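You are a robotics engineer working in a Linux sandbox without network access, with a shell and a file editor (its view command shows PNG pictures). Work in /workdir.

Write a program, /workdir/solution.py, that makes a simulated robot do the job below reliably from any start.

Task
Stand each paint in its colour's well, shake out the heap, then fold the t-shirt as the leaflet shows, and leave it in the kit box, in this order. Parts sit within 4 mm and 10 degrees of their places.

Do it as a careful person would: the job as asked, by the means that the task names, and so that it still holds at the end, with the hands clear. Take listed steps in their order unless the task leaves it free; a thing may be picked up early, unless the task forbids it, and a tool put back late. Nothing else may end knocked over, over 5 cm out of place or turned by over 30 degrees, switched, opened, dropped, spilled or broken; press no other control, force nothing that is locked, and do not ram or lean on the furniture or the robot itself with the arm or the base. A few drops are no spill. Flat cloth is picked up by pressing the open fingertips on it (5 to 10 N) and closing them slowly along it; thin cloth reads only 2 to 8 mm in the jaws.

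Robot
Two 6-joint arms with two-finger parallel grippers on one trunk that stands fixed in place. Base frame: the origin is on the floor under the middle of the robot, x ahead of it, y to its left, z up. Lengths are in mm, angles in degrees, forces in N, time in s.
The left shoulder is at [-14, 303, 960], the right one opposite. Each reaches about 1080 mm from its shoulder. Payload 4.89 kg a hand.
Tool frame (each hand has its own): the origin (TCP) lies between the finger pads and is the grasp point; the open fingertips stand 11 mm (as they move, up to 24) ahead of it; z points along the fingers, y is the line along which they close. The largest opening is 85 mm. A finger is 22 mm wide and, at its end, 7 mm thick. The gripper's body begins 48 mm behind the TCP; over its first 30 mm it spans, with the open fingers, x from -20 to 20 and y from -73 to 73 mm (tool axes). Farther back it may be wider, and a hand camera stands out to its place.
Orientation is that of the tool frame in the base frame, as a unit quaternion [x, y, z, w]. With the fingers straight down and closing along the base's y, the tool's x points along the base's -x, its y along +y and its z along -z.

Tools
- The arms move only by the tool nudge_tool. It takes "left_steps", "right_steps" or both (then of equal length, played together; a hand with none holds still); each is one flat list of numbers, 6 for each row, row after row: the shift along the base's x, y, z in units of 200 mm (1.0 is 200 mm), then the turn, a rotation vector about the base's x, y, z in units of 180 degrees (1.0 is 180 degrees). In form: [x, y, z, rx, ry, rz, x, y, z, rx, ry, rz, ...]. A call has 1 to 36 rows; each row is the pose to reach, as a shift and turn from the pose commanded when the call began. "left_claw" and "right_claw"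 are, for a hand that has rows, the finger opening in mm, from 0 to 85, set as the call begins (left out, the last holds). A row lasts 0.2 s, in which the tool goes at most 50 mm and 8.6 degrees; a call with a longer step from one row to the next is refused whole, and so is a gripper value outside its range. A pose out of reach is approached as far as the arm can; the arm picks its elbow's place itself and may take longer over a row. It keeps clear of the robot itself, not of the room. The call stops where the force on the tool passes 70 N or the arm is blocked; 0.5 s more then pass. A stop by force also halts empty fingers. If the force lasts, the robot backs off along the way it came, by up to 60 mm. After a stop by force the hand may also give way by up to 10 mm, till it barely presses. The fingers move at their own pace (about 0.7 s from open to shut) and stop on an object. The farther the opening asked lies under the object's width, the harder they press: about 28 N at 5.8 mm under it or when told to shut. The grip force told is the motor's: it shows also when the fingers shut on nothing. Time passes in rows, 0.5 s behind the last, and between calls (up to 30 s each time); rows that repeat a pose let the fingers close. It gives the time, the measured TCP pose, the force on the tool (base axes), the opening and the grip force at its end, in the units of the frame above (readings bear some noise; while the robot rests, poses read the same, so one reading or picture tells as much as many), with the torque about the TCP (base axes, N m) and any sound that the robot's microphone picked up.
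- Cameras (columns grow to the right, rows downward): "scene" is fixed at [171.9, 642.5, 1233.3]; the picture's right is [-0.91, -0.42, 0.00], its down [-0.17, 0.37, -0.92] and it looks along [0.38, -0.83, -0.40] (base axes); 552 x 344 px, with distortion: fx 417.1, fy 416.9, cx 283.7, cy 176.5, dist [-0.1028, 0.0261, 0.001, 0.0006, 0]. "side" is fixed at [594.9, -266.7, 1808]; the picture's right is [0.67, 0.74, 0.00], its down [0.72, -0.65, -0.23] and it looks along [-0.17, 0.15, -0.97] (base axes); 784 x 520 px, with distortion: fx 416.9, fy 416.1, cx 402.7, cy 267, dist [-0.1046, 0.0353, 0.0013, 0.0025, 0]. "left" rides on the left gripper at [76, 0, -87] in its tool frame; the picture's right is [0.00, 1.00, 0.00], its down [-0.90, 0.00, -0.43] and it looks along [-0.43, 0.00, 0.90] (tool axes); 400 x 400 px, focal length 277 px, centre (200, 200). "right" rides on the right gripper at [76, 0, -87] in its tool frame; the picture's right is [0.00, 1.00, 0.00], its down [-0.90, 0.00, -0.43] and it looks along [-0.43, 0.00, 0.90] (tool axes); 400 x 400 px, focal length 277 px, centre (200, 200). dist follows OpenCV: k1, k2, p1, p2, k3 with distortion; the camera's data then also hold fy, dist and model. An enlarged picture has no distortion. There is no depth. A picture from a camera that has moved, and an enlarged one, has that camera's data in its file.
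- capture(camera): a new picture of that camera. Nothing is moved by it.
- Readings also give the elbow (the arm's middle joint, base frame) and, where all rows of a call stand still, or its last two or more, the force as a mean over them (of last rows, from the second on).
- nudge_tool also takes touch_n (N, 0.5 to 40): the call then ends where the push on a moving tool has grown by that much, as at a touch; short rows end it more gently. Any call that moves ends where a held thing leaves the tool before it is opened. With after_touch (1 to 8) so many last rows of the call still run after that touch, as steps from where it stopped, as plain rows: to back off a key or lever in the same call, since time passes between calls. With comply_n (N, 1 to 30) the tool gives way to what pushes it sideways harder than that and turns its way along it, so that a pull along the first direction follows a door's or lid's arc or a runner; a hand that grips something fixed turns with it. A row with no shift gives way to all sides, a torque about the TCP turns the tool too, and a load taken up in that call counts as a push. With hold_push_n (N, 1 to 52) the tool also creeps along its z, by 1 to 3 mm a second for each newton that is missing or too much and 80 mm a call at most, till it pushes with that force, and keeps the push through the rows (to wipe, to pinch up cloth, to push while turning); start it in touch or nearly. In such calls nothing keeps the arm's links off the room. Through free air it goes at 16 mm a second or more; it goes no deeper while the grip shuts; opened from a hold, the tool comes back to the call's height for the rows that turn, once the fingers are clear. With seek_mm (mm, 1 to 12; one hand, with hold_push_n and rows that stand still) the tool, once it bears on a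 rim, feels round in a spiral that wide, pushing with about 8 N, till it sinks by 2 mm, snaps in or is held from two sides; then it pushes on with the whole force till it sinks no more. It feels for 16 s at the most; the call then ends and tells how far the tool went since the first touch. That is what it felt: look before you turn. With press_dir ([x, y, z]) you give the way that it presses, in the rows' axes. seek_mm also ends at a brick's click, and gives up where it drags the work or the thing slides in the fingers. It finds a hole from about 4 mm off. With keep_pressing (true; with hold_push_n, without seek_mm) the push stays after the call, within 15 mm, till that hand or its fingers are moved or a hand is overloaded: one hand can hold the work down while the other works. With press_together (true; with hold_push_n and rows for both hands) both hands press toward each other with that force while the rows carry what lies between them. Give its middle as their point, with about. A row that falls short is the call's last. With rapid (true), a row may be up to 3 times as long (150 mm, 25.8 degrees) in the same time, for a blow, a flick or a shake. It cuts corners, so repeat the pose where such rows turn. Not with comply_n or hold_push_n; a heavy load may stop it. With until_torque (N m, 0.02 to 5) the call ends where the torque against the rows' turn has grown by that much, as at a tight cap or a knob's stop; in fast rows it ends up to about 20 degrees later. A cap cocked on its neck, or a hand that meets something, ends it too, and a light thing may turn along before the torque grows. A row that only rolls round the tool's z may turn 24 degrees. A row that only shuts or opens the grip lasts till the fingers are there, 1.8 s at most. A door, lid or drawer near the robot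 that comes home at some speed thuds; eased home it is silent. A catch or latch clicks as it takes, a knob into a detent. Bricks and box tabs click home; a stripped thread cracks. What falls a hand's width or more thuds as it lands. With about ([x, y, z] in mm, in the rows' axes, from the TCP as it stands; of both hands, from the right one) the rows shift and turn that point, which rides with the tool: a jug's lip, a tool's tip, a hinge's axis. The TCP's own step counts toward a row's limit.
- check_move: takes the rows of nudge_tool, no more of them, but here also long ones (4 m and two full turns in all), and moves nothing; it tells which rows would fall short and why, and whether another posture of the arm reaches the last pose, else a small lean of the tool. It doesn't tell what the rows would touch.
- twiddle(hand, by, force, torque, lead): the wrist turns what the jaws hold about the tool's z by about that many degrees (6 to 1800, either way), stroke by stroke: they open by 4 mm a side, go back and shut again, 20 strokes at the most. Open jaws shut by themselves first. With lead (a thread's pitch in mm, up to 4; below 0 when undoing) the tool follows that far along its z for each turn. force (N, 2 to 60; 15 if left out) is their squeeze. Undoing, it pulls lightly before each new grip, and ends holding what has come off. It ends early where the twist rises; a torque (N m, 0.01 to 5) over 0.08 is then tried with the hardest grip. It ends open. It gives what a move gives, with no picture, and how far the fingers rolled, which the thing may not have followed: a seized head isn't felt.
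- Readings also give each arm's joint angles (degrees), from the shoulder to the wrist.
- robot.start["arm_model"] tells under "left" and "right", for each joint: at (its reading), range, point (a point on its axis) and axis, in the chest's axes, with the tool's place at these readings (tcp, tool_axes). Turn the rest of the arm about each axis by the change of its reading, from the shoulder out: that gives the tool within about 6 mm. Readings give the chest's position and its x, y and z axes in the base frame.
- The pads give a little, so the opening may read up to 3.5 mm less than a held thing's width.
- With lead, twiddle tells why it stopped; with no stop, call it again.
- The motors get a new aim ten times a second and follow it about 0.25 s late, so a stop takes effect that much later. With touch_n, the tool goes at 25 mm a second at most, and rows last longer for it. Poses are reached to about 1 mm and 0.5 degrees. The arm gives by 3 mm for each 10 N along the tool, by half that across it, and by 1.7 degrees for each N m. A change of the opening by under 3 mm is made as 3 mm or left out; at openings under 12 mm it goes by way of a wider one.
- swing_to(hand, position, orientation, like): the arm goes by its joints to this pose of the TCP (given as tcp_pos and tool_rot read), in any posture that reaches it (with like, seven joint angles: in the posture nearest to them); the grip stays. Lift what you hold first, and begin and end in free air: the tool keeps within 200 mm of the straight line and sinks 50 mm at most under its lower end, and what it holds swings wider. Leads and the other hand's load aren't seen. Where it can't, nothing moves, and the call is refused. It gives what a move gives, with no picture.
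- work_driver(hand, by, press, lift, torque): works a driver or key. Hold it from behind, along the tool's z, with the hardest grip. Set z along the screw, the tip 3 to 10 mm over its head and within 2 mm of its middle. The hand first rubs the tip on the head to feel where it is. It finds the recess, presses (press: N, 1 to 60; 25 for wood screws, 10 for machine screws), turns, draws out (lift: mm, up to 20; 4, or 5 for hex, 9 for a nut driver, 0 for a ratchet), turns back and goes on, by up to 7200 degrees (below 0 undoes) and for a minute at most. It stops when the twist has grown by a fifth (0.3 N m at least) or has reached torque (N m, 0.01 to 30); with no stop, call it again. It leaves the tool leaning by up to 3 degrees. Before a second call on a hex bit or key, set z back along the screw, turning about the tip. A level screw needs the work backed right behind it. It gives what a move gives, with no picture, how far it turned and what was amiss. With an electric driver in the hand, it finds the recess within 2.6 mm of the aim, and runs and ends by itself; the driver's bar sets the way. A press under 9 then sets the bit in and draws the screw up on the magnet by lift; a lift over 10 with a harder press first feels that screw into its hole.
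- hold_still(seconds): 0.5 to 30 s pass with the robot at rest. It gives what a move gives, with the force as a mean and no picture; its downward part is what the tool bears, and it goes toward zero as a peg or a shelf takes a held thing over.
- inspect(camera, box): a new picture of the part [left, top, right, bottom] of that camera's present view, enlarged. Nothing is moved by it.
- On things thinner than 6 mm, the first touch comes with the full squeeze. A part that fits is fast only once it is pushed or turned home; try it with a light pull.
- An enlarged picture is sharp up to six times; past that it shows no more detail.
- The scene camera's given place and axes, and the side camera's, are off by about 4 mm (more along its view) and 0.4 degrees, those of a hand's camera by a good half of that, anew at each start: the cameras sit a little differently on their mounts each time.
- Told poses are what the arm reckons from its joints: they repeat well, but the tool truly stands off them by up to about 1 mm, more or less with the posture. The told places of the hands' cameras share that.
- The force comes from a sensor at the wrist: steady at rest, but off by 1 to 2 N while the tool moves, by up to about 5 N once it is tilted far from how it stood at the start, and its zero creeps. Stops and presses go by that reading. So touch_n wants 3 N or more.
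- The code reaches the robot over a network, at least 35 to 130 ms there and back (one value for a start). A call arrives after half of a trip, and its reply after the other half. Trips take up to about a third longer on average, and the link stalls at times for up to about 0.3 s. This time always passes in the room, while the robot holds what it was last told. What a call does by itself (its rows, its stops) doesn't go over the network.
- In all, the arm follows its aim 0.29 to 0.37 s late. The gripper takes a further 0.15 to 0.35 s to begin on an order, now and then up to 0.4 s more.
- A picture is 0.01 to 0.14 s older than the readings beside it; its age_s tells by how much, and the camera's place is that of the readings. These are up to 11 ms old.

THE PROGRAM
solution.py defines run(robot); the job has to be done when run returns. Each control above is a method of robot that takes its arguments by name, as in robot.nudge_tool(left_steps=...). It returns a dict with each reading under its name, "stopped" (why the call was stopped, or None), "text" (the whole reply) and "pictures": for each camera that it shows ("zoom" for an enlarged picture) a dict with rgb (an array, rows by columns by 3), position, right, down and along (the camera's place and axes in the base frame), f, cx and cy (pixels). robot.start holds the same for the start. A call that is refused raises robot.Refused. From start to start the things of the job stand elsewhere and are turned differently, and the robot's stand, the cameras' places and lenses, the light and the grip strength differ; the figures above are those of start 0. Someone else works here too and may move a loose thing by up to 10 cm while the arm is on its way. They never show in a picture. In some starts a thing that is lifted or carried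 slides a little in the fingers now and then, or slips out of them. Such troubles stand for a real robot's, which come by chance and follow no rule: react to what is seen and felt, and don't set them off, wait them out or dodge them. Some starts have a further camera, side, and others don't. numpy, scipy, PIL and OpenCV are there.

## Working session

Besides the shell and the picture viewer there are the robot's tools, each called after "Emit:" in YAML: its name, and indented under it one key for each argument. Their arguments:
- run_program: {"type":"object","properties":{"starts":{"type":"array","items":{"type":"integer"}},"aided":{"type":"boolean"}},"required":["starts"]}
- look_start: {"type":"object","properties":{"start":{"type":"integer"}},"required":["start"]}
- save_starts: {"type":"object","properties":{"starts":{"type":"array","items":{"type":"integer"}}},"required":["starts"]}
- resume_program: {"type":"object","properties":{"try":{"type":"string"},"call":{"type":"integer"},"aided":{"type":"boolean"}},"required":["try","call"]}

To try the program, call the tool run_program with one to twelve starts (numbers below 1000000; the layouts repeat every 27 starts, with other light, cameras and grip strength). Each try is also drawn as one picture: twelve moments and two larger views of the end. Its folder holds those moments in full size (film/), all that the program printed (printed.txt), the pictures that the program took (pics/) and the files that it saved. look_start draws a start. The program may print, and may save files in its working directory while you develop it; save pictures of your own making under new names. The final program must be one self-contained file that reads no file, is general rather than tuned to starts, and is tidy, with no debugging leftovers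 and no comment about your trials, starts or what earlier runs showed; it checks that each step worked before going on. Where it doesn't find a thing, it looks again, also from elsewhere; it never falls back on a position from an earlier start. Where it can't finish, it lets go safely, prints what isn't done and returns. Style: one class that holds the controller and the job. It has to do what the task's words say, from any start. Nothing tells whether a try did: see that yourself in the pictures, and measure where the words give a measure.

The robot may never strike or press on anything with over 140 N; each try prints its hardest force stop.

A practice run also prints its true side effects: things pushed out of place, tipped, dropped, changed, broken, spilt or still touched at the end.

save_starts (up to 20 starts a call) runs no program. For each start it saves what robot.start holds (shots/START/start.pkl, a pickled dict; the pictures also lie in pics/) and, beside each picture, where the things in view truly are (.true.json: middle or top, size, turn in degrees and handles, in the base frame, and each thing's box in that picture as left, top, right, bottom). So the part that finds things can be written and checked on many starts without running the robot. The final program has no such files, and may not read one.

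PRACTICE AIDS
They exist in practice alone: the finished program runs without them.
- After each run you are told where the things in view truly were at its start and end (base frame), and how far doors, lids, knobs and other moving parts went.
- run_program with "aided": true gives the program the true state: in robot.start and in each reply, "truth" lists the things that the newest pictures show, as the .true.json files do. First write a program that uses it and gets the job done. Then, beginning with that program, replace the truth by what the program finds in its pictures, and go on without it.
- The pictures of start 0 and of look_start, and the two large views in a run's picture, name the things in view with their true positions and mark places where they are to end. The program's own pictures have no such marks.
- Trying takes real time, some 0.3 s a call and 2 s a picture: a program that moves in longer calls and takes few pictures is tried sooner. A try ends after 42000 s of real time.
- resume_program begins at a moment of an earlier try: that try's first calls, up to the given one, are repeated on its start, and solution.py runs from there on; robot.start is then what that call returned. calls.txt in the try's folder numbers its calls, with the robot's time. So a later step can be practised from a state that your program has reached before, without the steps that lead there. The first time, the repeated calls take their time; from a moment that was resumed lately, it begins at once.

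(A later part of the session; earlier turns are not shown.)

View /workdir/view/m.png

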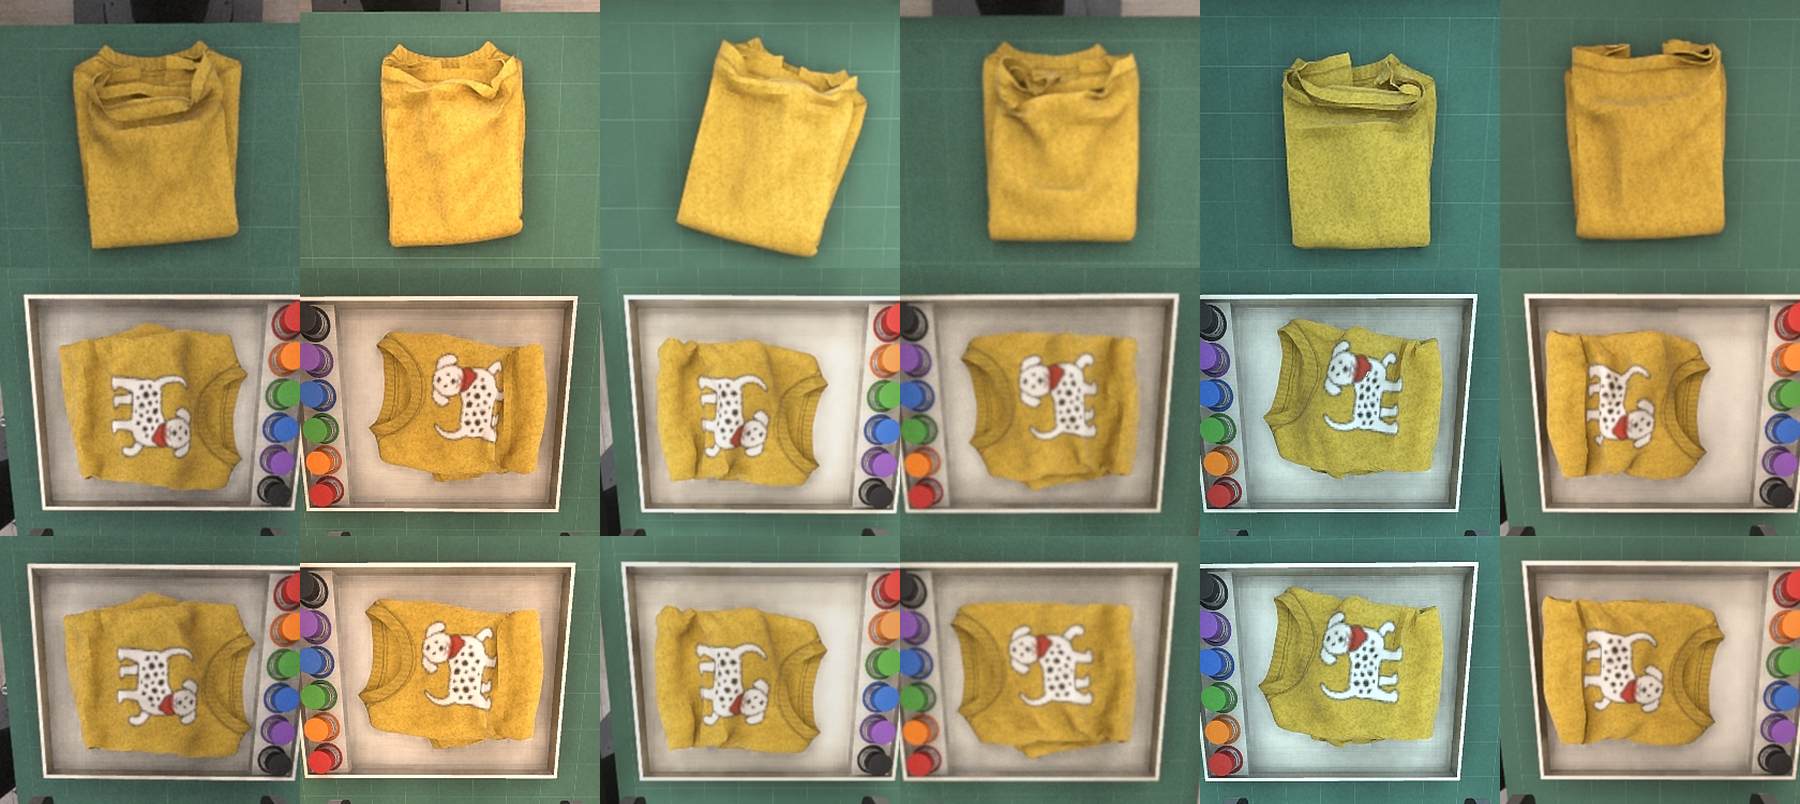

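```bash
cd /workdir && wc -l src/*.py && cat src/e_cloth.py
```

```text
  298 src/a_geometry.py
  292 src/b_vision.py
  144 src/c_control.py
  246 src/d_box.py
  396 src/e_cloth.py
   29 src/x_cloth.py
   38 src/x_fall.py
   12 src/x_free.py
   24 src/x_paints.py
   33 src/x_table.py
 1512 total

    # The t-shirt

    def see_cloth(self):
        """A picture of the shirt from above, and the shirt on the map."""
        middle = put(self.spot, (190, 0))
        for hand, xy in (("left", middle), ("right", vec(660, -150)), ("left", middle + (0, 350)), ("right", middle)):
            view = self.look(hand, vantage(hand, xy, 620))
            cloth = find_cloth(view)
            if cloth is not None and MAP[cloth].mean(0)[0] > 720:
                hand = "right"
                view = self.look(hand, vantage(hand, MAP[cloth].mean(0) - (30, 50), 400))
                cloth = find_cloth(view)
            if cloth is not None:
                self.middle = MAP[cloth].mean(0)
                self.log('seen'); self.shirt()  #dev
                if self.zooms: self.call('inspect', camera=hand, box=[50, 0, 350, 300])  #dev
                return view, cloth
        raise Miss("the t-shirt is not to be seen")

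    def corner(self, cloth, merit):
        """The corner with most merit that is clear of the box and has not been missed before."""
        def worth(points):
            missed = sum(norm(points - xy) < 60 for xy in self.shunned)
            return merit(points) - 300 * missed - 1000 * (beyond(self.box, points) < 45)

        tip, inward = find_tip(cloth, worth)
        if beyond(self.box, tip) < 45:
            raise Miss("the t-shirt lies on the box")
        return vec(*tip + 24 * inward, bearing(inward))

    def holders(self):
        return [hand for hand in self.pinching if self.opening(hand) > 1]

    def span(self):
        return norm(tip_of(self.at("left")) - tip_of(self.at("right")))

    def press(self, zero, push, spare_table):
        """Brings the hands' push on the cloth to this force; where they feel no cloth, they may stay off the table."""
        for _ in range(4):
            felt = {hand: self.force(hand)[2] - zero[hand] for hand in zero}
            self.log('pressed ' + str(np.round([*felt.values()], 1)))  #dev
            extra = {hand: (force - push) * (force > 1.2 or not spare_table) for hand, force in felt.items()}
            if all(-2 < force < push / 3 for force in extra.values()):
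                return
            self.go({hand: self.at(hand) + np.clip(force / 3, -2, 3) * RISE for hand, force in extra.items()})

    def pinch(self, paths, width, push, height=1):
        """Presses the open fingertips on the cloth at the paths' starts, and closes them along it."""
        poses = {hand: path[0] for hand, path in paths.items()}
        self.shunned += [tip_of(q)[:2] for q in poses.values()]
        if not self.reach({hand: q + 70 * RISE for hand, q in poses.items()}, width, sum(paths.values(), [])):
            raise Miss("the hands do not get to the t-shirt")
        zero = {hand: self.force(hand)[2] for hand in poses}
        for again in range(3):
            self.go({hand: [q + (height + 5) * RISE, q + height * RISE] for hand, q in poses.items()}, step=20)
            self.press({hand: zero[hand] for hand in poses}, push, push < 5 and not again)
            self.pinching = list(paths)
            self.play({hand: [self.at(hand), self.at(hand) + 8 * RISE] for hand in poses}, dict.fromkeys(poses, 0))
            self.log('pinched')  #dev
            poses = {hand: q + vec(*7 * unit(self.middle - tip_of(q)[:2]), 0, 0, 0, 0)
                     for hand, q in poses.items() if not 1.5 < self.opening(hand) < 16}
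            if not poses:
                self.shunned = []
                return
            width += 6
            self.move({hand: q + 30 * RISE for hand, q in poses.items()}, claws=dict.fromkeys(poses, width), wait=3)
        raise Miss("the fingers do not get hold of the t-shirt")

    def check_hold(self, arrived=True):
        if not arrived or self.holders() != self.pinching:
            raise Miss("the t-shirt slipped or caught")

    def carry(self, paths, **options):
        self.check_hold(self.move({hand: path[1:] for hand, path in paths.items()}, **options))

    def follow(self, tracks, **options):
        self.carry(route({hand: self.at(hand) for hand in tracks}, tracks, 15, self.leaflet), **options)

    def put_down(self, width=28):
        self.log('laid')  #dev
        hands, self.pinching = self.pinching, []
        self.ends = [tip_of(self.at(hand))[:2] for hand in hands]
        self.release(hands, width)

    def shake(self, way):
        now = {hand: self.at(hand) for hand in self.pinching}
        self.play({hand: [q + k * vec(*way, 0, 0, 0) for k in (1, 0, 1, 0, 1, 0, 0)] for hand, q in now.items()}, rapid=True)
        self.log('shaken'); self.peek()  #dev
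        self.check_hold()

    def lift_one(self, pinch, hand):
        """Lifts the shirt by a corner, shakes it and draws it out across the table."""
        far, near = put(self.spot, [(330, -225 * SIDE[hand]), (60, 235 * SIDE[hand])])
        back = pinch[:2] - (excess(pinch[0], 580) / 2, excess(pinch[0], 700) / 4)
        turn = wrap(natural(hand, far, outward(hand, pinch)) - outward(hand, pinch))
        track = [(*(pinch[:2] + back) / 2, 230, 0), (*back, 540, 0), (far[0], back[1], 620, 0), (*far, 640, turn)]
        track += [(*far + f * (near - far), height, turn) for f, height in ((0, 570), (0.45, 290), (0.9, 45), (1, 12))]
        paths = self.plan([pinch], [track], 34, 45, [hand])
        self.pinch(paths, 34, 4)
        self.carry({hand: paths[hand][:5]})
        self.shake((0, 0, -70))
        self.carry({hand: paths[hand][4:]})
        self.put_down()

    def abreast(self, span, *rows):
        """Tracks for both hands, side by side, through rows of the distance from the collar's place and the height."""
        return {hand: [(*put(self.spot, (v, side * span / 2)), height, 0) for v, height in rows]
                for hand, side in SIDE.items()}

    def raise_two(self, pinches, turns, span, goal, push):
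        """Pinches the shirt with both hands, and lifts it to hang between them."""
        stages = ((0.25, 0.27), (0.65, 0.65), (1, 1))
        tracks = [[(*pinch[:2] + f * (row[:2] - pinch[:2]), rise * row[2], f * turn) for f, rise in stages]
                  for pinch, turn, (row,) in zip(pinches, turns, self.abreast(span, goal).values())]
        paths = self.plan(pinches, tracks, 32, 30 * (push < 5), list(SIDE))
        self.pinch(paths, 32, push)
        self.carry(paths)

    def lift_two(self, pinches):
        """Takes the shirt by two corners, pulls it taut, shakes it and lays it down toward the robot."""
        pinches = sorted(pinches, key=lambda pinch: -pinch[1])
        turns = [np.clip(wrap(-90 * side - pinch[2]), -70, 70) for side, pinch in zip(SIDE.values(), pinches)]
        self.raise_two(pinches, turns, min(norm((pinches[0] - pinches[1])[:2]) - 10, 440), (250, 440), 4)
        pull = vec(*heading(self.spot[2] + 90) * (530 - self.span()) / 2, 0, 0, 0, 0)
        self.move({hand: self.at(hand) + side * pull for hand, side in SIDE.items()}, step=3, touch_n=4)
        span = self.span() - 14
        self.log(f'taut {span:.0f}')  #dev
        self.follow(self.abreast(span, (250, 440)))
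        self.shake((-70, 0, 25))
        near = max(35, 225 - self.spot[0] + 4 * abs(self.spot[2]))
        self.follow(self.abreast(span, (near + 385, 380)), rest=2)
        self.follow(self.abreast(span, (near + 218, 190), (near + 53, 35), (near, 10)), step=38)
        self.put_down()

    def lift_hem(self, cloth, shirt):
        """Takes the shirt by the hem's corners, shakes it, sweeps it over the table and lays it down collar first."""
        self.note('  HEMLAY')  #dev
        corners = [nearest(cloth, put(shirt, (LENGTH - 13, side * (BODY - 20))), 11) for side in SIDE.values()]
        span = min(2 * (BODY - 21), norm(corners[0] - corners[1]) + 12)
        turn = wrap(self.spot[2] - shirt[2])
        self.raise_two([vec(*xy, shirt[2] + 90) for xy in corners], [turn, turn], span, (250, 500), 6.5)
        self.shake((-60, 0, 25))
        span, start = self.span(), max(-55, 150 - self.spot[0] + abs(self.spot[2]) * 1.5)
        self.follow(self.abreast(span, (385, 470)), rest=2)
        self.follow(self.abreast(span, (185, 250), (88, 150)), step=100)
        self.follow(self.abreast(span, (170, 325), (260, 480)))
        self.follow(self.abreast(span, (start, 470)), rest=2)
        self.follow(self.abreast(span, (186 + 0.55 * start, 235), (359, 35), (414, 10)), step=70)
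        self.put_down()

    def open_out(self, cloth, ends):
        """Lifts a crumpled shirt by the corner that hung lowest, and by the one opposite if that is far enough."""
        if self.middle[0] > 720:
            return self.lift_one(self.corner(cloth, lambda p: -0.15 * p[:, 1]), "right")
        first = self.corner(cloth, lambda p: np.mean([norm(p - end) for end in ends or [self.middle]], 0))
        second = self.corner(cloth, lambda p: norm(p - first[:2]))
        if norm((first - second)[:2]) > 286:
            return self.lift_two([first, second])
        return self.lift_one(first, "left" if first[1] > self.spot[1] + 130 else "right")

    def spread(self):
        """Shakes the shirt out until it lies flat and face down; gives it on the map, with its place."""
        lays = 0
        for _ in range(16):
            if time.time() > self.deadline:
                break
            try:
                self.make_room()
                view, cloth = self.see_cloth()
                misfit, shirt = find_hem(cloth, self.spot[2])
                ends, self.ends, area = self.ends, [], 4 * cloth.sum()
                self.note('  hem', shirt.round(), [round(misfit, 1)], 'print', print_area(view, cloth), 'area', area)  #dev
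                if misfit > 8 or area < 72000:
                    self.open_out(cloth, ends)
                    continue
                short = edge_of(cloth, shirt, 0, -1, (-120, 120))
                sleeve = min(side * edge_of(cloth, shirt, 1, side, (0, 240)) for side in SIDE.values())
                self.note('  top', round(short), 'sleeves', np.round([side * edge_of(cloth, shirt, 1, side, (0, 240)) for side in SIDE.values()]))  #dev
                if short < 60 and print_area(view, cloth) > 3000:
                    self.lift_one(self.corner(cloth, lambda p: -p[:, 1]), "left")
                elif misfit > 3.8 or short > 22 or sleeve < 175 or area < 134000 - 1500 * lays:
                    lays += 1
                    self.lift_hem(cloth, shirt)
                else:
                    return cloth, shirt
            except Miss as miss:
                self.log(f'MISS {miss}')  #dev
                self.recover()
        raise Miss("the t-shirt does not spread out")

    def recover(self):
        """Lays the shirt on the table, if a hand still has it in the air, and frees the hands."""
        hands = [hand for hand in self.holders() if self.at(hand)[2] > TABLE + 120]
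        if hands:
            hand, idle, q = hands[0], OTHER[hands[0]], self.at(hands[0])
            way = (((280, -20), 540), ((230, -60), 280), ((130, -130), 15))
            track = [(*tip_of(q)[:2], 540, 0)] + [(*put(self.spot, xy), height, 0) for xy, height in way]
            path = route({hand: q}, {hand: track}, 45, self.leaflet)[hand]
            clear = self.at(idle) + excess(LID + 90, self.at(idle)[2]) * RISE
            self.move({idle: [clear, aside(idle, path)]}, claws={idle: 40}, wait=4)
            self.move({hand: path[1:]})
            self.ends = [tip_of(self.at(hand))[:2]]
        if self.pinching:
            self.grip(dict.fromkeys(self.pinching, 30), 3)
        self.pinching, self.astray = [], True
        self.let_go()

    def make_room(self):
        """Lifts the shirt out of the box, if it has come to lie there, and slides the box out of the way."""
        while self.astray:
            view = self.look("left", self.above_box("left", 410))
            box = find_box(view)
            self.box = self.box if box is None else box
            points = find_packet(view, self.box)[0]
            points = points[(abs(points - HOLLOW) < (80, 95)).all(1)]
            self.astray = False
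            if len(points) > 300:
                self.middle = put(self.box, points.mean(0))
                xy = put(self.box, points[points[:, 1] > points[:, 1].max() - 40].mean(0))
                paths = self.plan([vec(*xy, self.box[2])], [[(*xy, 150, 0)]], 48, 0, ["left"])
                self.pinch(paths, 48, 6, FLOOR - TABLE + 4)
                self.carry(paths)
                self.recover()
        if norm((self.box - self.park)[:2]) > 30 or abs(wrap(self.box[2] - self.park[2])) > 10:
            self.slide_box(self.park)
            self.log(f'PARKED {self.box.round(1)}')  #dev

    def expect(self, what, value, low, high):
        self.note('  expect', what, np.round(value, 2), 'OK' if low <= value <= high else 'BAD')  #dev
        if not low <= value <= high:
            raise Miss(f"the folded t-shirt's {what} is amiss")

    def fold_over(self, shirt, starts, ends, yaw, width, height, drop):
        """Pinches the shirt at two points of its frame and lays them over at two others."""
        starts, ends = put(shirt, starts), put(shirt, ends)
        tracks = [arch(start, end, drop) for start, end in zip(starts, ends)]
        paths = self.plan([vec(*start, shirt[2] + yaw) for start in starts], tracks, width)
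        self.note('  plan', round(effort(paths, self.leaflet)), {h: (p[0].round(), p[-1].round()) for h, p in paths.items()})  #dev
        self.pinch(paths, width, 6.5, height)
        self.carry(paths, step=30)
        self.put_down()
        return self.see_cloth()[1]

    def fold_sides(self, cloth, shirt, fussy):
        """Folds each sleeve and side in; gives the strip on the map, with its place."""
        half = FOLDED[1] / 2
        for side, give in ((1, 7), (-1, 2)):
            hem = edge_of(cloth, shirt, 0, 1, side * 110 + vec(-30, 30)), edge_of(cloth, shirt, 1, side, (350, 410))
            starts = np.array([find_cuff(cloth, shirt, side), hem - vec(20, side * 13)])
            ends = starts * (1, -1) + (0, 2 * side * (half + give))
            ends[0, 0] = np.clip(ends[0, 0], 90, 145)
            self.note('  side', side, starts.round().tolist(), ends.round().tolist())  #dev
            cloth = self.fold_over(shirt, starts, ends, 0, 30, 1, 11 - 3 * side)
            self.note('  edge', [round(edge_of(cloth, shirt, 1, side, (v - 25, v + 25))) for v in range(30, 430, 50)])  #dev
            if side > 0:
                near, far = (edge_of(cloth, shirt, 1, side, (v - 40, v + 40)) for v in (90, 360))
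                shirt = vec(*put(shirt, (0, near - (far - near) / 3 - half)), shirt[2] + bearing(vec(270, far - near)))
        if fussy:
            self.expect("width", np.ptp(local(shirt, outline(cloth))[:, 1]), 158, 205)
        return cloth, centred(cloth, shirt, 90, 365)

    def fold_hem(self, cloth, shirt, fussy):
        """Folds the hem up; gives the folded shirt's place and length."""
        starts = np.array([(edge_of(cloth, shirt, 0, 1, (u - 12, u + 12)) - 16, u) for u in (60, -60)])
        ends = starts * (-1, 1) + (2 * (FOLDED[0] + 9), 0)
        self.note('  strip', shirt.round(), starts[:, 0].round(), ends[:, 0].round())  #dev
        cloth = self.fold_over(shirt, starts, ends, 90, 38, 2, 20)
        shirt = centred(cloth, shirt, 60, 165)
        length = edge_of(cloth, shirt, 0, 1, (-80, 80))
        self.note('  packet', shirt.round(), round(length), np.round(cv2.minAreaRect(np.float32(outline(cloth)))[1]))  #dev
        if fussy:
            self.expect("length", length, 190, 245)
        return shirt, length

    def turn_into_box(self, shirt, length):
        """Takes the folded shirt by its fold, and lays it in the box on its other side."""
        self.slide_box(vec(self.park[0], shirt[1] + 255, self.park[2]))
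        hollow = vec(*put(self.box, HOLLOW), self.box[2] + 90)
        turn = wrap(hollow[2] - shirt[2])
        lift = ((length - 50, 80), (length - 130, 190), (length - 130, 290))
        lower = ((105, 290), (105, 225), (18, 118), (-52, 50), (-80, 26))
        pinches, tracks = [], []
        for u in (56, -56):
            pinches.append(vec(*put(shirt, (length - self.v['inset'], u)), shirt[2] + 90))
            tracks.append([(*put(shirt, (v, u)), height, 0) for v, height in lift]
                          + [(*put(hollow, (v, u)), height, turn) for v, height in lower])
        paths = self.plan(pinches, tracks, self.v['width'])
        self.note('  plan', round(effort(paths, self.leaflet)), {h: (p[0].round(), p[-1].round()) for h, p in paths.items()})  #dev
        self.pinch(paths, self.v['width'], 7.5, 4)
        self.carry({hand: path[:5] for hand, path in paths.items()}, rest=1)
        self.log('over box'); self.peek()  #dev
        self.carry({hand: path[4:] for hand, path in paths.items()}, step=30)
        self.put_down(36)
        self.packed = True

    def see_packet(self):
        points, printed = find_packet(self.see_box("left"), self.box)
        if self.zooms: self.call('inspect', camera='left', box=[0, 0, 400, 400])  #dev
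        self.note('  TRUTH', self.truth.get('yellow t-shirt'))  #dev
        self.expect("place", len(points), 5000, np.inf)
        width, length = sorted(cv2.minAreaRect(points)[1])
        self.note('  in box', round(width), round(length), 'fill %.2f' % (4 * len(points) / width / length), 'print', 4 * printed.sum(), points.min(0), points.max(0), 'top', self.truth.get('yellow t-shirt', {}).get('top_z'))  #dev
        return points, printed, width, length

    def stroke(self, points, gain):
        """Draws the collar toward the wells with the open fingertips, which pulls out a pleat."""
        end = points[:, 1].max()
        xy = put(self.box, (points[points[:, 1] > end - 100, 0].mean(), end - 50))
        q = pose(xy, FLOOR + self.v['tip'] + 24 - drawn_in(85), natural("left", xy, self.box[2] + 90, 180))
        way = vec(*min(gain, 112 - end) * heading(self.box[2] + 90), 0, 0, 0, 0)
        self.reach({"left": q + 70 * RISE}, 85)
        self.log('above')  #dev
        self.go({"left": q}, step=20, rest=2)
        self.log('down')  #dev
        self.go({"left": q + way}, step=8, rest=2)
        self.log(f'stroked {norm(way):.0f}')  #dev
        self.go({"left": q + way + 60 * RISE}, step=25)

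    def stretch(self, points, gain):  #dev
        low, end = points[:, 1].min(), points[:, 1].max()  #dev
        x = points[:, 0].mean()  #dev
        pinches = [vec(*put(self.box, (x, y)), self.box[2] + 90) for y in (low + 28, end - 50)]  #dev
        out = min(gain / 2, low + 155)  #dev
        tracks = [[(*put(self.box, (x, y)), 9, 0)] for y in (low + 28 - out, end - 50 + min(gain - out, 112 - end))]  #dev
        paths = self.plan(pinches, tracks, 40, 90)  #dev
        self.note('  plan', round(effort(paths, self.leaflet)), {h: (p[0].round(), p[-1].round()) for h, p in paths.items()})  #dev
        poses = {hand: path[0] + 9 * RISE for hand, path in paths.items()}  #dev
        self.reach({hand: q + 70 * RISE for hand, q in poses.items()}, 40)  #dev
        self.log('above')  #dev
        self.go(poses, step=20, rest=2)  #dev
        self.log('down')  #dev
        self.go({hand: q + vec(*(tip_of(paths[hand][1]) - tip_of(q))[:2], 0, 0, 0, 0) for hand, q in poses.items()}, step=5, rest=2)  #dev
        self.log('stretched')  #dev
        self.release(list(poses), 40)  #dev

    def check_packet(self):
        """Makes sure that the shirt lies in the box with its print up, and has the leaflet's size."""
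        points, printed, width, length = self.see_packet()
        self.stroke(points, np.clip(1.2 * (226 - length), 12, 32))
        points, printed, width, length = self.see_packet()
        self.stretch(points, np.clip(1.2 * (226 - length), 14, 32))  #dev
        points, printed, width, length = self.see_packet()  #dev
        return  #dev
        self.expect("width", width, FOLDED[1] - 12, FOLDED[1] + 14)
        self.expect("length", length, FOLDED[0] - 12, FOLDED[0] + 14)
        self.expect("outline", 4 * len(points) / width / length, 0.8, 1.1)
        self.expect("print", 4 * printed.sum(), 4000, np.inf)
        self.expect("place", past_hollow(points).max(), -np.inf, 4)

    def pack_shirt(self):
        """Spreads, folds and packs the shirt, and does it over if it does not come out as the leaflet shows."""
        for attempts_left in range(4, -1, -1):
            last = not attempts_left or time.time() > self.deadline - 8000
            try:
                cloth, shirt = self.fold_sides(*self.spread(), not last)
                self.turn_into_box(*self.fold_hem(cloth, shirt, not last))
                return self.check_packet()
            except Miss as miss:
                self.log(f'MISS {miss}')  #dev
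                if last:
                    raise
                self.packed = False
                self.recover()

    # The whole job

    def put_back(self, home):
        self.recover()
        if not self.packed:
            raise Miss("the t-shirt may lie in its way")
        self.slide_box(home)
        self.stand_paints()

    def clear_hands(self):
        self.reach({hand: aside(hand, self.at(OTHER[hand])) for hand in SIDE}, 85)

    def do(self, what, *steps):
        """Does the steps of a part of the job; if one fails, tells so."""
        try:
            for step in steps:
                step()
        except Exception as trouble:
            import traceback; self.note(traceback.format_exc()[-600:])  #dev
            print(f"Not done: {what} ({trouble}).")
            return False
        return True

    def work(self):
        if self.do("standing the paints, and so the t-shirt too", self.survey, self.stand_paints):
            home = self.box
            self.log('PAINTS DONE')  #dev
            self.do("folding the t-shirt into the box", self.pack_shirt)
            self.do("putting the box back with its paints", lambda: self.put_back(home))
            self.log(f'HOME {self.box.round(1)} {home.round(1)}')  #dev
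        self.do("clearing the hands", self.recover, self.clear_hands)
```

```bash
cd /workdir && cat src/c_control.py
```

```text
class Job:
    """The two arms' controller, and the job that is done with it."""

    def __init__(self, robot):
        self.robot = robot
        self.state = robot.start
        self.box = self.white = self.leaflet = self.spot = self.hub = self.park = self.middle = None
        self.bias, self.pinching, self.ends, self.shunned = {}, [], [], []
        self.astray = self.packed = False
        self.deadline = time.time() + TIME_LIMIT
        self.t0 = time.time()  #dev
        self.truth = {t['name']: t for t in robot.start.get('truth', [])}  #dev
        self.file = open('log.txt', 'w')  #dev

#dev{
    def note(self, *a):
        print(*a, file=self.file, flush=True)

    def log(self, s):
        st = self.state
        self.note(f"[{st['t']:.1f}s real {time.time()-self.t0:.0f}] {s} " + ' '.join(f"{h[0].upper()}{self.at(h).round().astype(int).tolist()} o{st[h+'_opening']} F{st[h+'_force']}" for h in SIDE))
        if hasattr(self.robot, 'tag'): self.robot.tag = s

    def pot(self, colour):
        t = self.truth.get(colour + ' fabric paint', {})
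        return {k: v for k, v in t.items() if k not in ('name', 'size', 'box')}

    def shirt(self):
        t = self.truth.get('yellow t-shirt')
        if t: self.note('    shirt', np.int32(t['own_corners']).tolist(), t['neck'], t['lies_open'], t['top_z'])
        return t

#dev}
    # The controller

    def call(self, name, **args):
        try:
            reply = getattr(self.robot, name)(**args)
        except self.robot.Refused as refusal:
            raise Miss(f"the robot refused: {refusal}") from refusal
        if "left_tcp_pos" in reply:
            self.state = reply
        if reply.get('truth'): self.truth.update({t['name']: t for t in reply['truth']})  #dev
        if reply.get('stopped'): self.note('  stopped:', reply['stopped'][:110])  #dev
        return reply

    def at(self, hand):
        frame = Rotation.from_quat(self.state[hand + "_tool_rot"]).as_matrix()
        lean = np.degrees(np.arccos(np.clip(-frame[2, 2], -1, 1))) * unit(frame[:2, 2])
        ahead = Rotation.from_rotvec([-lean[1], lean[0], 0], degrees=True).apply(-frame[:, 0])
        joints = self.state[hand + "_joint angles"]
        near = SIDE[hand] * (joints[6] - joints[0])
        return vec(*self.state[hand + "_tcp_pos"], near + wrap(bearing(ahead) - near), *lean)

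    def force(self, hand):
        return vec(*self.state[hand + "_force"])

    def opening(self, hand):
        return self.state[hand + "_opening"]

    def play(self, paths, claws=None, **options):
        """Runs through lists of poses, one for each hand; tells whether it came to their ends."""
        origins = {hand: self.at(hand) for hand in paths}
        for first in range(0, len(next(iter(paths.values()))), 36):
            args = dict(options)
            for hand, path in paths.items():
                origin, rows = path[first - 1] if first else origins[hand], np.array(path[first:first + 36])
                turns = Rotation.from_matrix(axes(rows) @ axes(origin).T).as_rotvec() / np.pi
                args[hand + "_steps"] = np.c_[(rows - origin)[:, :3] / 200, turns].ravel().tolist()
                if claws and hand in claws:
                    args[hand + "_claw"] = float(claws[hand])
            if self.call("nudge_tool", **args)["stopped"]:
                return False
        for h in paths:  #dev
            if np.abs(self.at(h) - paths[h][-1]).max() > 6: self.note('  SHORT', h, (self.at(h) - paths[h][-1]).round())  #dev
        return all(abs(self.at(hand) - path[-1]).max() < 12 for hand, path in paths.items())

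    def move(self, goals, step=45, claws=None, wait=0, rest=0, **options):
        """Takes each hand through its goal poses, at step mm a row, with still rows before and after."""
        goals = {hand: goal if isinstance(goal, list) else [goal] for hand, goal in goals.items()}
        paths = {hand: [self.at(hand)] * (wait + 1) for hand in goals}
        turn = 8.2 * max(1, step / 45)
        for k in range(max(map(len, goals.values()))):
            legs = {hand: goal[min(k, len(goal) - 1)] - paths[hand][-1] for hand, goal in goals.items()}
            rows = int(0.999 + max(max(norm(d[:3]) / step, (abs(d[3]) + norm(d[4:])) / turn) for d in legs.values()))
            for hand, leg in legs.items():
                paths[hand] += list(paths[hand][-1] + np.outer(np.linspace(0, 1, rows + 1)[1:], leg))
        if step > 48:
            options["rapid"] = True
        return self.play({hand: path[1:] + path[-1:] * max(rest, len(path) < 2) for hand, path in paths.items()}, claws, **options)

    def go(self, goals, **options):
        if not self.move(goals, **options):
            raise Miss("an arm did not get where it was sent")

    def grip(self, claws, rows=1, **options):
        for hand, opening in claws.items():
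            options.update({hand + "_claw": float(opening), hand + "_steps": [0.0] * 6 * rows})
        self.call("nudge_tool", **options)

    def release(self, hands, width, rise=60):
        self.move({hand: self.at(hand) + rise * RISE for hand in hands}, claws=dict.fromkeys(hands, width), wait=4, step=30)

    def snap(self, camera):
        return self.call("capture", camera=camera)["pictures"][camera]

    def reach(self, goals, width, work=()):
        """Takes open hands to these poses, above all on the table and clear of each other; an idle hand makes room."""
        start = {hand: self.at(hand) + excess(LID + 60, self.at(hand)[2]) * RISE for hand in SIDE}
        ends = dict(goals)
        for hand in goals:
            if OTHER[hand] not in goals:
                poses = [*np.linspace(start[hand], goals[hand], 6), *work]
                idle = start[OTHER[hand]]
                in_way = idle[2] < TABLE + 300 or leeway(OTHER[hand], idle, poses).min() < APART + 25
                ends[OTHER[hand]] = aside(OTHER[hand], poses) if in_way else idle
        stops = {hand: [(start[hand] + ends[hand]) / 2, ends[hand], start[hand], aside(hand, ends[OTHER[hand]])]
                 for hand in SIDE}
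        ways = ({hand: [start[hand], stop, ends[hand]] for hand, stop in zip(SIDE, pair)}
                for pair in itertools.product(*stops.values()))
        paths = min(ways, key=lambda way: effort(way, self.leaflet) + sum(norm(np.diff(path, axis=0)).sum() for path in way.values()) / 100)
        return self.move(paths, claws=dict.fromkeys(goals, width), step=FAST, rest=1)

    def plan(self, pinches, tracks, width, twist=0, hands=None):
        """The easiest paths on which a hand each takes a pinch (x, y, yaw) along a track."""
        plans = []
        for order in [hands] if hands else itertools.permutations(SIDE, len(pinches)):
            for spins in itertools.product((0, 180), repeat=len(pinches)):
                starts = easiest({hand: on_table(pinch[:2], natural(hand, pinch, pinch[2] + spin), width, twist)
                                  for hand, pinch, spin in zip(order, pinches, spins)}, self.leaflet)
                shifted = {hand: track + vec(*(tip_of(starts[hand]) - pinch)[:2], 0, 0)
                           for hand, pinch, track in zip(order, pinches, tracks)}
                paths = route(starts, shifted, twist, self.leaflet)
                cost = effort(paths, self.leaflet)
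                for hand, path in paths.items():
                    leans = norm(np.array(path)[:, 4:])
                    cost += (leans.mean() + leans[0]) / 2 + abs(arm(hand, path)[1]).max() / 24
                plans.append((cost, paths))
        return min(plans, key=lambda option: option[0])[1]

    def look(self, hand, q, width=85):
        self.reach({hand: q}, width)
        return self.snap(hand)
```

```bash
cd /workdir && cat src/a_geometry.py
```

```text
"""Stands the paints in their wells, then shakes out the t-shirt, folds it and lays it in the kit box.

A pose is (x, y, z, yaw, lean x, lean y): the fingers point straight down, close across the yaw's
heading, and are then leant by so many degrees toward x and y. A place is (x, y, yaw) on the table.
"""
import itertools
import time

import cv2
import numpy as np
from scipy.optimize import least_squares, minimize
from scipy.spatial.transform import Rotation

TABLE, FLOOR, BAR, RIM, LID, SEAT = 740.0, 745.0, 760.0, 774.0, 788.0, 799.0
SIDE = {"left": 1, "right": -1}
OTHER = {"left": "right", "right": "left"}
UP = np.array([0.0, 0.0, 1.0])
RISE = np.array([0.0, 0.0, 1.0, 0.0, 0.0, 0.0])
CAMERA = np.array([76.0, 0.0, -87.0])
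FAST, APART, TALL = 85, 65, 270
TIME_LIMIT = 30000

BOX, HOLLOW, INSIDE = np.array([(128.0, 169.0), (0.0, -25.0), (123.0, 139.0)])
WELLS = np.array([(41 * k - 102.5, 140.5) for k in range(6)])
HUES = {"red": 0, "orange": 23, "green": 116, "blue": 222, "purple": 264, "shirt": 44, "table": 164}
COLOURS = [*HUES, "black", "pale"]
PAINTS = ["red", "orange", "green", "blue", "purple", "black"]

# The flat shirt, along it from the collar line and across it from its middle; then its size when folded.
LENGTH, BODY = 430, 160
HALF = np.array([(18, 0), (0, 52), (30, 145), (75, 255), (165, 205), (145, BODY), (LENGTH, BODY)], float)
SHIRT = np.concatenate([HALF, HALF[:0:-1] * (1, -1)])
FOLDED = np.array([220.0, 180.0])


class Miss(Exception):
    """A step did not work out."""


def vec(*values):
    return np.array(values, float)


def norm(v):
    return np.linalg.norm(v, axis=-1)


def unit(v):
    v = np.asarray(v, float)
    return v / np.maximum(norm(v), 1e-9)[..., None]


def heading(angle):
    return np.stack([np.cos(np.radians(angle)), np.sin(np.radians(angle))], -1)


def bearing(v):
    return np.degrees(np.arctan2(v[..., 1], v[..., 0]))


def wrap(angle, period=360):
    return (angle + period / 2) % period - period / 2


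def excess(value, limit):
    return np.maximum(value - limit, 0)


def put(place, points):
    """Points given in the frame of a place, in the base frame."""
    return place[:2] + np.asarray(points) @ heading(place[2] + vec(0, 90))


def local(place, points):
    return (np.asarray(points) - place[:2]) @ heading(place[2] + vec(0, 90)).T


def beyond(box, points):
    """How far points lie outside the box's walls."""
    return (abs(local(box, points)) - BOX).max(-1)


def past_hollow(points):
    """How far points, in the box's frame, lie outside its floor."""
    return (abs(points - HOLLOW) - INSIDE).max(-1)


def grid(low, high, cell):
    lines = (np.arange(a, b + cell / 2, cell, dtype=np.float32) for a, b in zip(low, high))
    return np.stack(np.meshgrid(*lines, indexing="ij"), -1)


def rectangle(half):
    return half * np.array([(-1, -1), (1, -1), (1, 1), (-1, 1)])


def along(polygon, step):
    sides = zip(polygon, np.roll(polygon, -1, 0))
    return np.concatenate([np.linspace(a, b, int(norm(b - a) / step) + 1, endpoint=False) for a, b in sides])


def pose(xy, z, yaw=0, lean=0):
    return vec(xy[0], xy[1], z, yaw, *(lean * heading(yaw)))


def axes(q):
    zero = np.zeros_like(q[..., 3])
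    lean = Rotation.from_rotvec(np.stack([q[..., 5], -q[..., 4], zero], -1), degrees=True)
    yaw = Rotation.from_rotvec(np.stack([zero, zero, q[..., 3]], -1), degrees=True)
    return (lean * yaw).as_matrix() * vec(-1, 1, -1)


def tip_of(q):
    return q[..., :3] + 24 * axes(q)[..., 2]


def drawn_back(q, distance):
    """The pose from which this one lies so far ahead, along the fingers."""
    return q - vec(*distance * axes(q)[:, 2], 0, 0, 0)


def drawn_in(width):
    """How far the fingertips draw back when they open this wide."""
    return 13 * (width / 85) ** 2.6


def fingertips(xy, yaw, width):
    """Points on the outer faces of the open fingertips."""
    return put(vec(*xy, yaw), [(x, side * (width / 2 + 7)) for x in (-11, 0, 11) for side in SIDE.values()])


def clear_of(pots, points):
    """How far points stay from these pots."""
    return min((norm(points - xy).min() - 15 for xy in pots), default=np.inf)


def over(xy, z, yaw=0, lean=-12):
    """The pose that has the hand's camera at this point."""
    q = pose(xy, z, yaw, lean)
    q[:3] -= axes(q) @ CAMERA
    return q


def foot(hand):
    return vec(60, 420 * SIDE[hand], 960)


def outward(hand, xy):
    return bearing(np.asarray(xy)[..., :2] - foot(hand)[:2])


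def natural(hand, xy, yaw, period=360):
    """The same yaw, as near as can be to the middle of the wrist's range."""
    middle = outward(hand, xy) + SIDE[hand] * 15
    return middle + wrap(yaw - middle, period)


def arm(hand, poses):
    """Stretch, wrist roll and a chain of balls (x, y, z, radius) of the arm for each pose."""
    q = np.atleast_2d(poses)
    frame, tcp, base = axes(q), q[:, :3], np.tile(foot(hand), (len(q), 1))
    x, z = frame[..., 0], frame[..., 2]
    w3 = tcp - 242 * z
    radius = norm((w3 - base)[:, :2])
    pan = bearing(w3 - base) + SIDE[hand] * np.degrees(np.arcsin(np.minimum(134 / radius, 1)))
    ahead = np.c_[heading(pan), np.zeros(len(q))]
    link = unit(np.cross(z, np.cross(UP, ahead)))
    n = SIDE[hand] * np.cross(UP, ahead)
    w2 = w3 - 100 * link
    w1 = w2 + 134 * n
    stretch = np.where(radius > 170, norm(w1 - base), 0.0)
    roll = np.degrees(np.arctan2((np.cross(z, link) * x).sum(1), -(link * x).sum(1)))
    roll = q[:, 3] - pan + wrap(roll - q[:, 3] + pan)
    bend = np.arccos(np.clip((stretch**2 + 425**2 - 392**2) / (850 * stretch + 1e-9), -1, 1))
    lift = (np.arctan2(((w1 - base) * ahead).sum(1), (w1 - base)[:, 2]) - bend)[:, None]
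    elbow = base + 425 * (np.sin(lift) * ahead + np.cos(lift) * UP)
    links = [(base - 160 * UP, base + 10 * UP, 65), (base, base - 150 * n, 60),
             (base - 138 * n, elbow - 138 * n, 50), (elbow - 150 * n, elbow, 58),
             (elbow, w1, 42), (w1 + 20 * n, w2, 42), (w2 - 20 * link, w3, 42),
             (w3 - 20 * z, tcp - 75 * z, 42), (tcp + frame @ CAMERA, tcp + frame @ vec(40, 0, -110), 25),
             (tcp + frame @ vec(0, 45, -55), tcp + frame @ vec(0, -45, -55), 22)]
    balls = [np.c_[a + (b - a) * f, np.full(len(q), r)] for a, b, r in links for f in np.linspace(0, 1, 6)]
    return stretch, roll, np.stack(balls, 1)


def gaps(a, b):
    """The distance from each ball of the chain a to the chain b, pose by pose."""
    a, b = np.float32(a), np.float32(b)
    p, q = a[..., :3], b[..., :3]
    square = (p * p).sum(2)[:, :, None] + (q * q).sum(2)[:, None] - 2 * p @ q.transpose(0, 2, 1)
    return (np.sqrt(np.maximum(square, 0)) - a[:, :, None, 3] - b[:, None, :, 3]).min(2)


def strain(hand, poses, other=None, leaflet=None):
    """How far each pose is from being easy for the arm, and clear of the other arm and of the leaning leaflet."""
    stretch, roll, balls = arm(hand, poses)
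    cost = 5 * excess(stretch, 800) + 3 * excess(215, stretch) + 3 * excess(abs(roll), 155)
    cost += 3 * excess(30, gaps(balls[:, :18], balls[:, 36:]).min(1))
    cost += 3 * excess(TABLE + 30, (balls[:, 24:, 2] - balls[:, 24:, 3]).min(1))
    if other is not None:
        cost += 2 * excess(APART, gaps(balls, arm(OTHER[hand], other)[2]).min(1))
    if leaflet is not None:
        height, radius = balls[:, 24:, 2] - TABLE, balls[:, 24:, 3]
        beside = lookup(leaflet, balls[:, 24:, :2] - np.multiply.outer(np.minimum(height, TALL) - radius, (0.45, 0)))
        cost += 2 * excess(radius + 20, np.hypot(excess(beside, 0), excess(height, TALL))).max(1)
    return cost


def leeway(hand, q, work):
    """How near each ball of the arm in this pose comes to the other arm in any of the work's poses."""
    return gaps(arm(hand, q)[2], arm(OTHER[hand], work)[2]).min(0)


def aside(hand, work):
    """A resting pose that leaves the other arm room for these poses."""
    spots = [vec(x, y * SIDE[hand]) for x, y in ((580, 480), (540, 620), (420, 760), (250, 860), (560, 380))]
    rests = [pose(xy, 1120, outward(hand, xy)) for xy in spots]
    return min(rests, key=lambda rest: (excess(2 * APART, leeway(hand, rest, work))**3).sum())


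def vantage(hand, xy, height):
    """The pose from which the hand's camera looks at this point from as nearly above as is easy."""
    slants = np.arange(0, 46, 5)
    q = np.array([over(xy - height * np.tan(np.radians(slant)) * heading(yaw), TABLE + height, yaw, 0.8 * slant - 12)
                  for slant in slants for yaw in (0, outward(hand, xy))])
    return q[(strain(hand, q) + np.repeat(slants, 2) + abs(q[:, 3]) / 20).argmin()]


def overhead(hand, xy, z, yaw):
    """The yaw, this one if it is easy, at which the hand's camera can be right above this point."""
    q = np.array([over(xy, z, natural(hand, xy, yaw + turn), 0) for turn in (0, 90, -90, 180)])
    return q[(strain(hand, q, aside(OTHER[hand], q)) + (0, 10, 10, 10)).argmin(), 3]


def in_air(hand, tip, yaw, twist, near):
    """Poses, with their costs, that have the fingertips at this point (x, y, height over the table)."""
    middle = outward(hand, tip)
    leans = [(0, 0), near[4:]] + [size * heading(middle + way) for size in (8, 16, 26, 36, 48, 60)
                                  for way in (0, 35, -35, 75, -75, 130, -130, 180)]
    q = np.array([(*tip + TABLE * UP, yaw + turn, *lean) for turn in {-twist, 0, twist} for lean in leans])
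    q[:, :3] -= 24 * axes(q)[..., 2]
    lean = norm(q[:, 4:])
    return q, 0.4 * lean + lean**2 / 200 + 0.5 * abs(q[:, 3] - yaw) + 0.3 * norm((q - near)[:, 3:])


def on_table(xy, yaw, width, twist):
    """Poses, with their costs, that set both open fingertips on the table, one on each side of xy."""
    leans = (0, 4, -4, 8, -8, *range(-38, -8, 6), *range(14, 39, 6))
    turn, lean = (a.ravel() for a in np.meshgrid(np.arange(-twist, twist + 1, 15), leans))
    ahead = heading(yaw + turn)
    q = np.c_[xy + ahead * np.clip(lean, -10, 10)[:, None], TABLE + 11 * abs(np.sin(np.radians(lean))),
              yaw + turn, lean[:, None] * ahead]
    q[:, :3] -= (24 - drawn_in(width)) * axes(q)[..., 2]
    return q, abs(lean) + lean**2 / 50 + 0.6 * abs(turn)


def easiest(options, leaflet):
    """Of each hand's poses and costs, the poses that go best together."""
    ranked = {}
    for hand, (q, cost) in options.items():
        cost = cost + strain(hand, q, leaflet=leaflet)
        order = cost.argsort()[:28]
        ranked[hand] = q[order], cost[order]
    picks = (0, 0)
    if len(options) == 2:
        (a, cost_a), (b, cost_b) = ((arm(hand, q)[2], cost) for hand, (q, cost) in ranked.items())
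        if gaps(a[:1], b[:1]).min() < APART:
            costs = cost_a[:, None] + cost_b + [2 * excess(APART, gaps(balls[None], b).min(1)) for balls in a]
            picks = np.unravel_index(costs.argmin(), costs.shape)
    return {hand: ranked[hand][0][pick] for hand, pick in zip(options, picks)}


def route(starts, tracks, twist, leaflet):
    """The hands' paths from their starts along tracks: rows of the fingertips' x, y, height and turn."""
    paths = {hand: [starts[hand]] for hand in tracks}
    for rows in zip(*tracks.values()):
        options = {hand: in_air(hand, vec(*row[:3]), starts[hand][3] + row[3], twist, paths[hand][-1])
                   for hand, row in zip(tracks, rows)}
        for hand, q in easiest(options, leaflet).items():
            paths[hand].append(q)
    return paths


def effort(paths, leaflet):
    """The greatest strain on the way, when the hands go through these poses in step."""
    dense = {hand: np.concatenate(np.linspace(path[:-1], path[1:], 8)) for hand, path in paths.items()}
    return max(strain(hand, dense[hand], dense.get(OTHER[hand]), leaflet).max() for hand in dense)


def arch(start, end, drop):
    """The track on which an edge is folded over."""
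    rise = 0.35 * norm(end - start)
    return [(*start + f * (end - start), drop * f + rise * np.sin(np.pi * f), 0) for f in (0.12, 0.3, 0.5, 0.7, 0.88, 1)]


MAP = grid((100, -600), (1100, 1100), 2)
```

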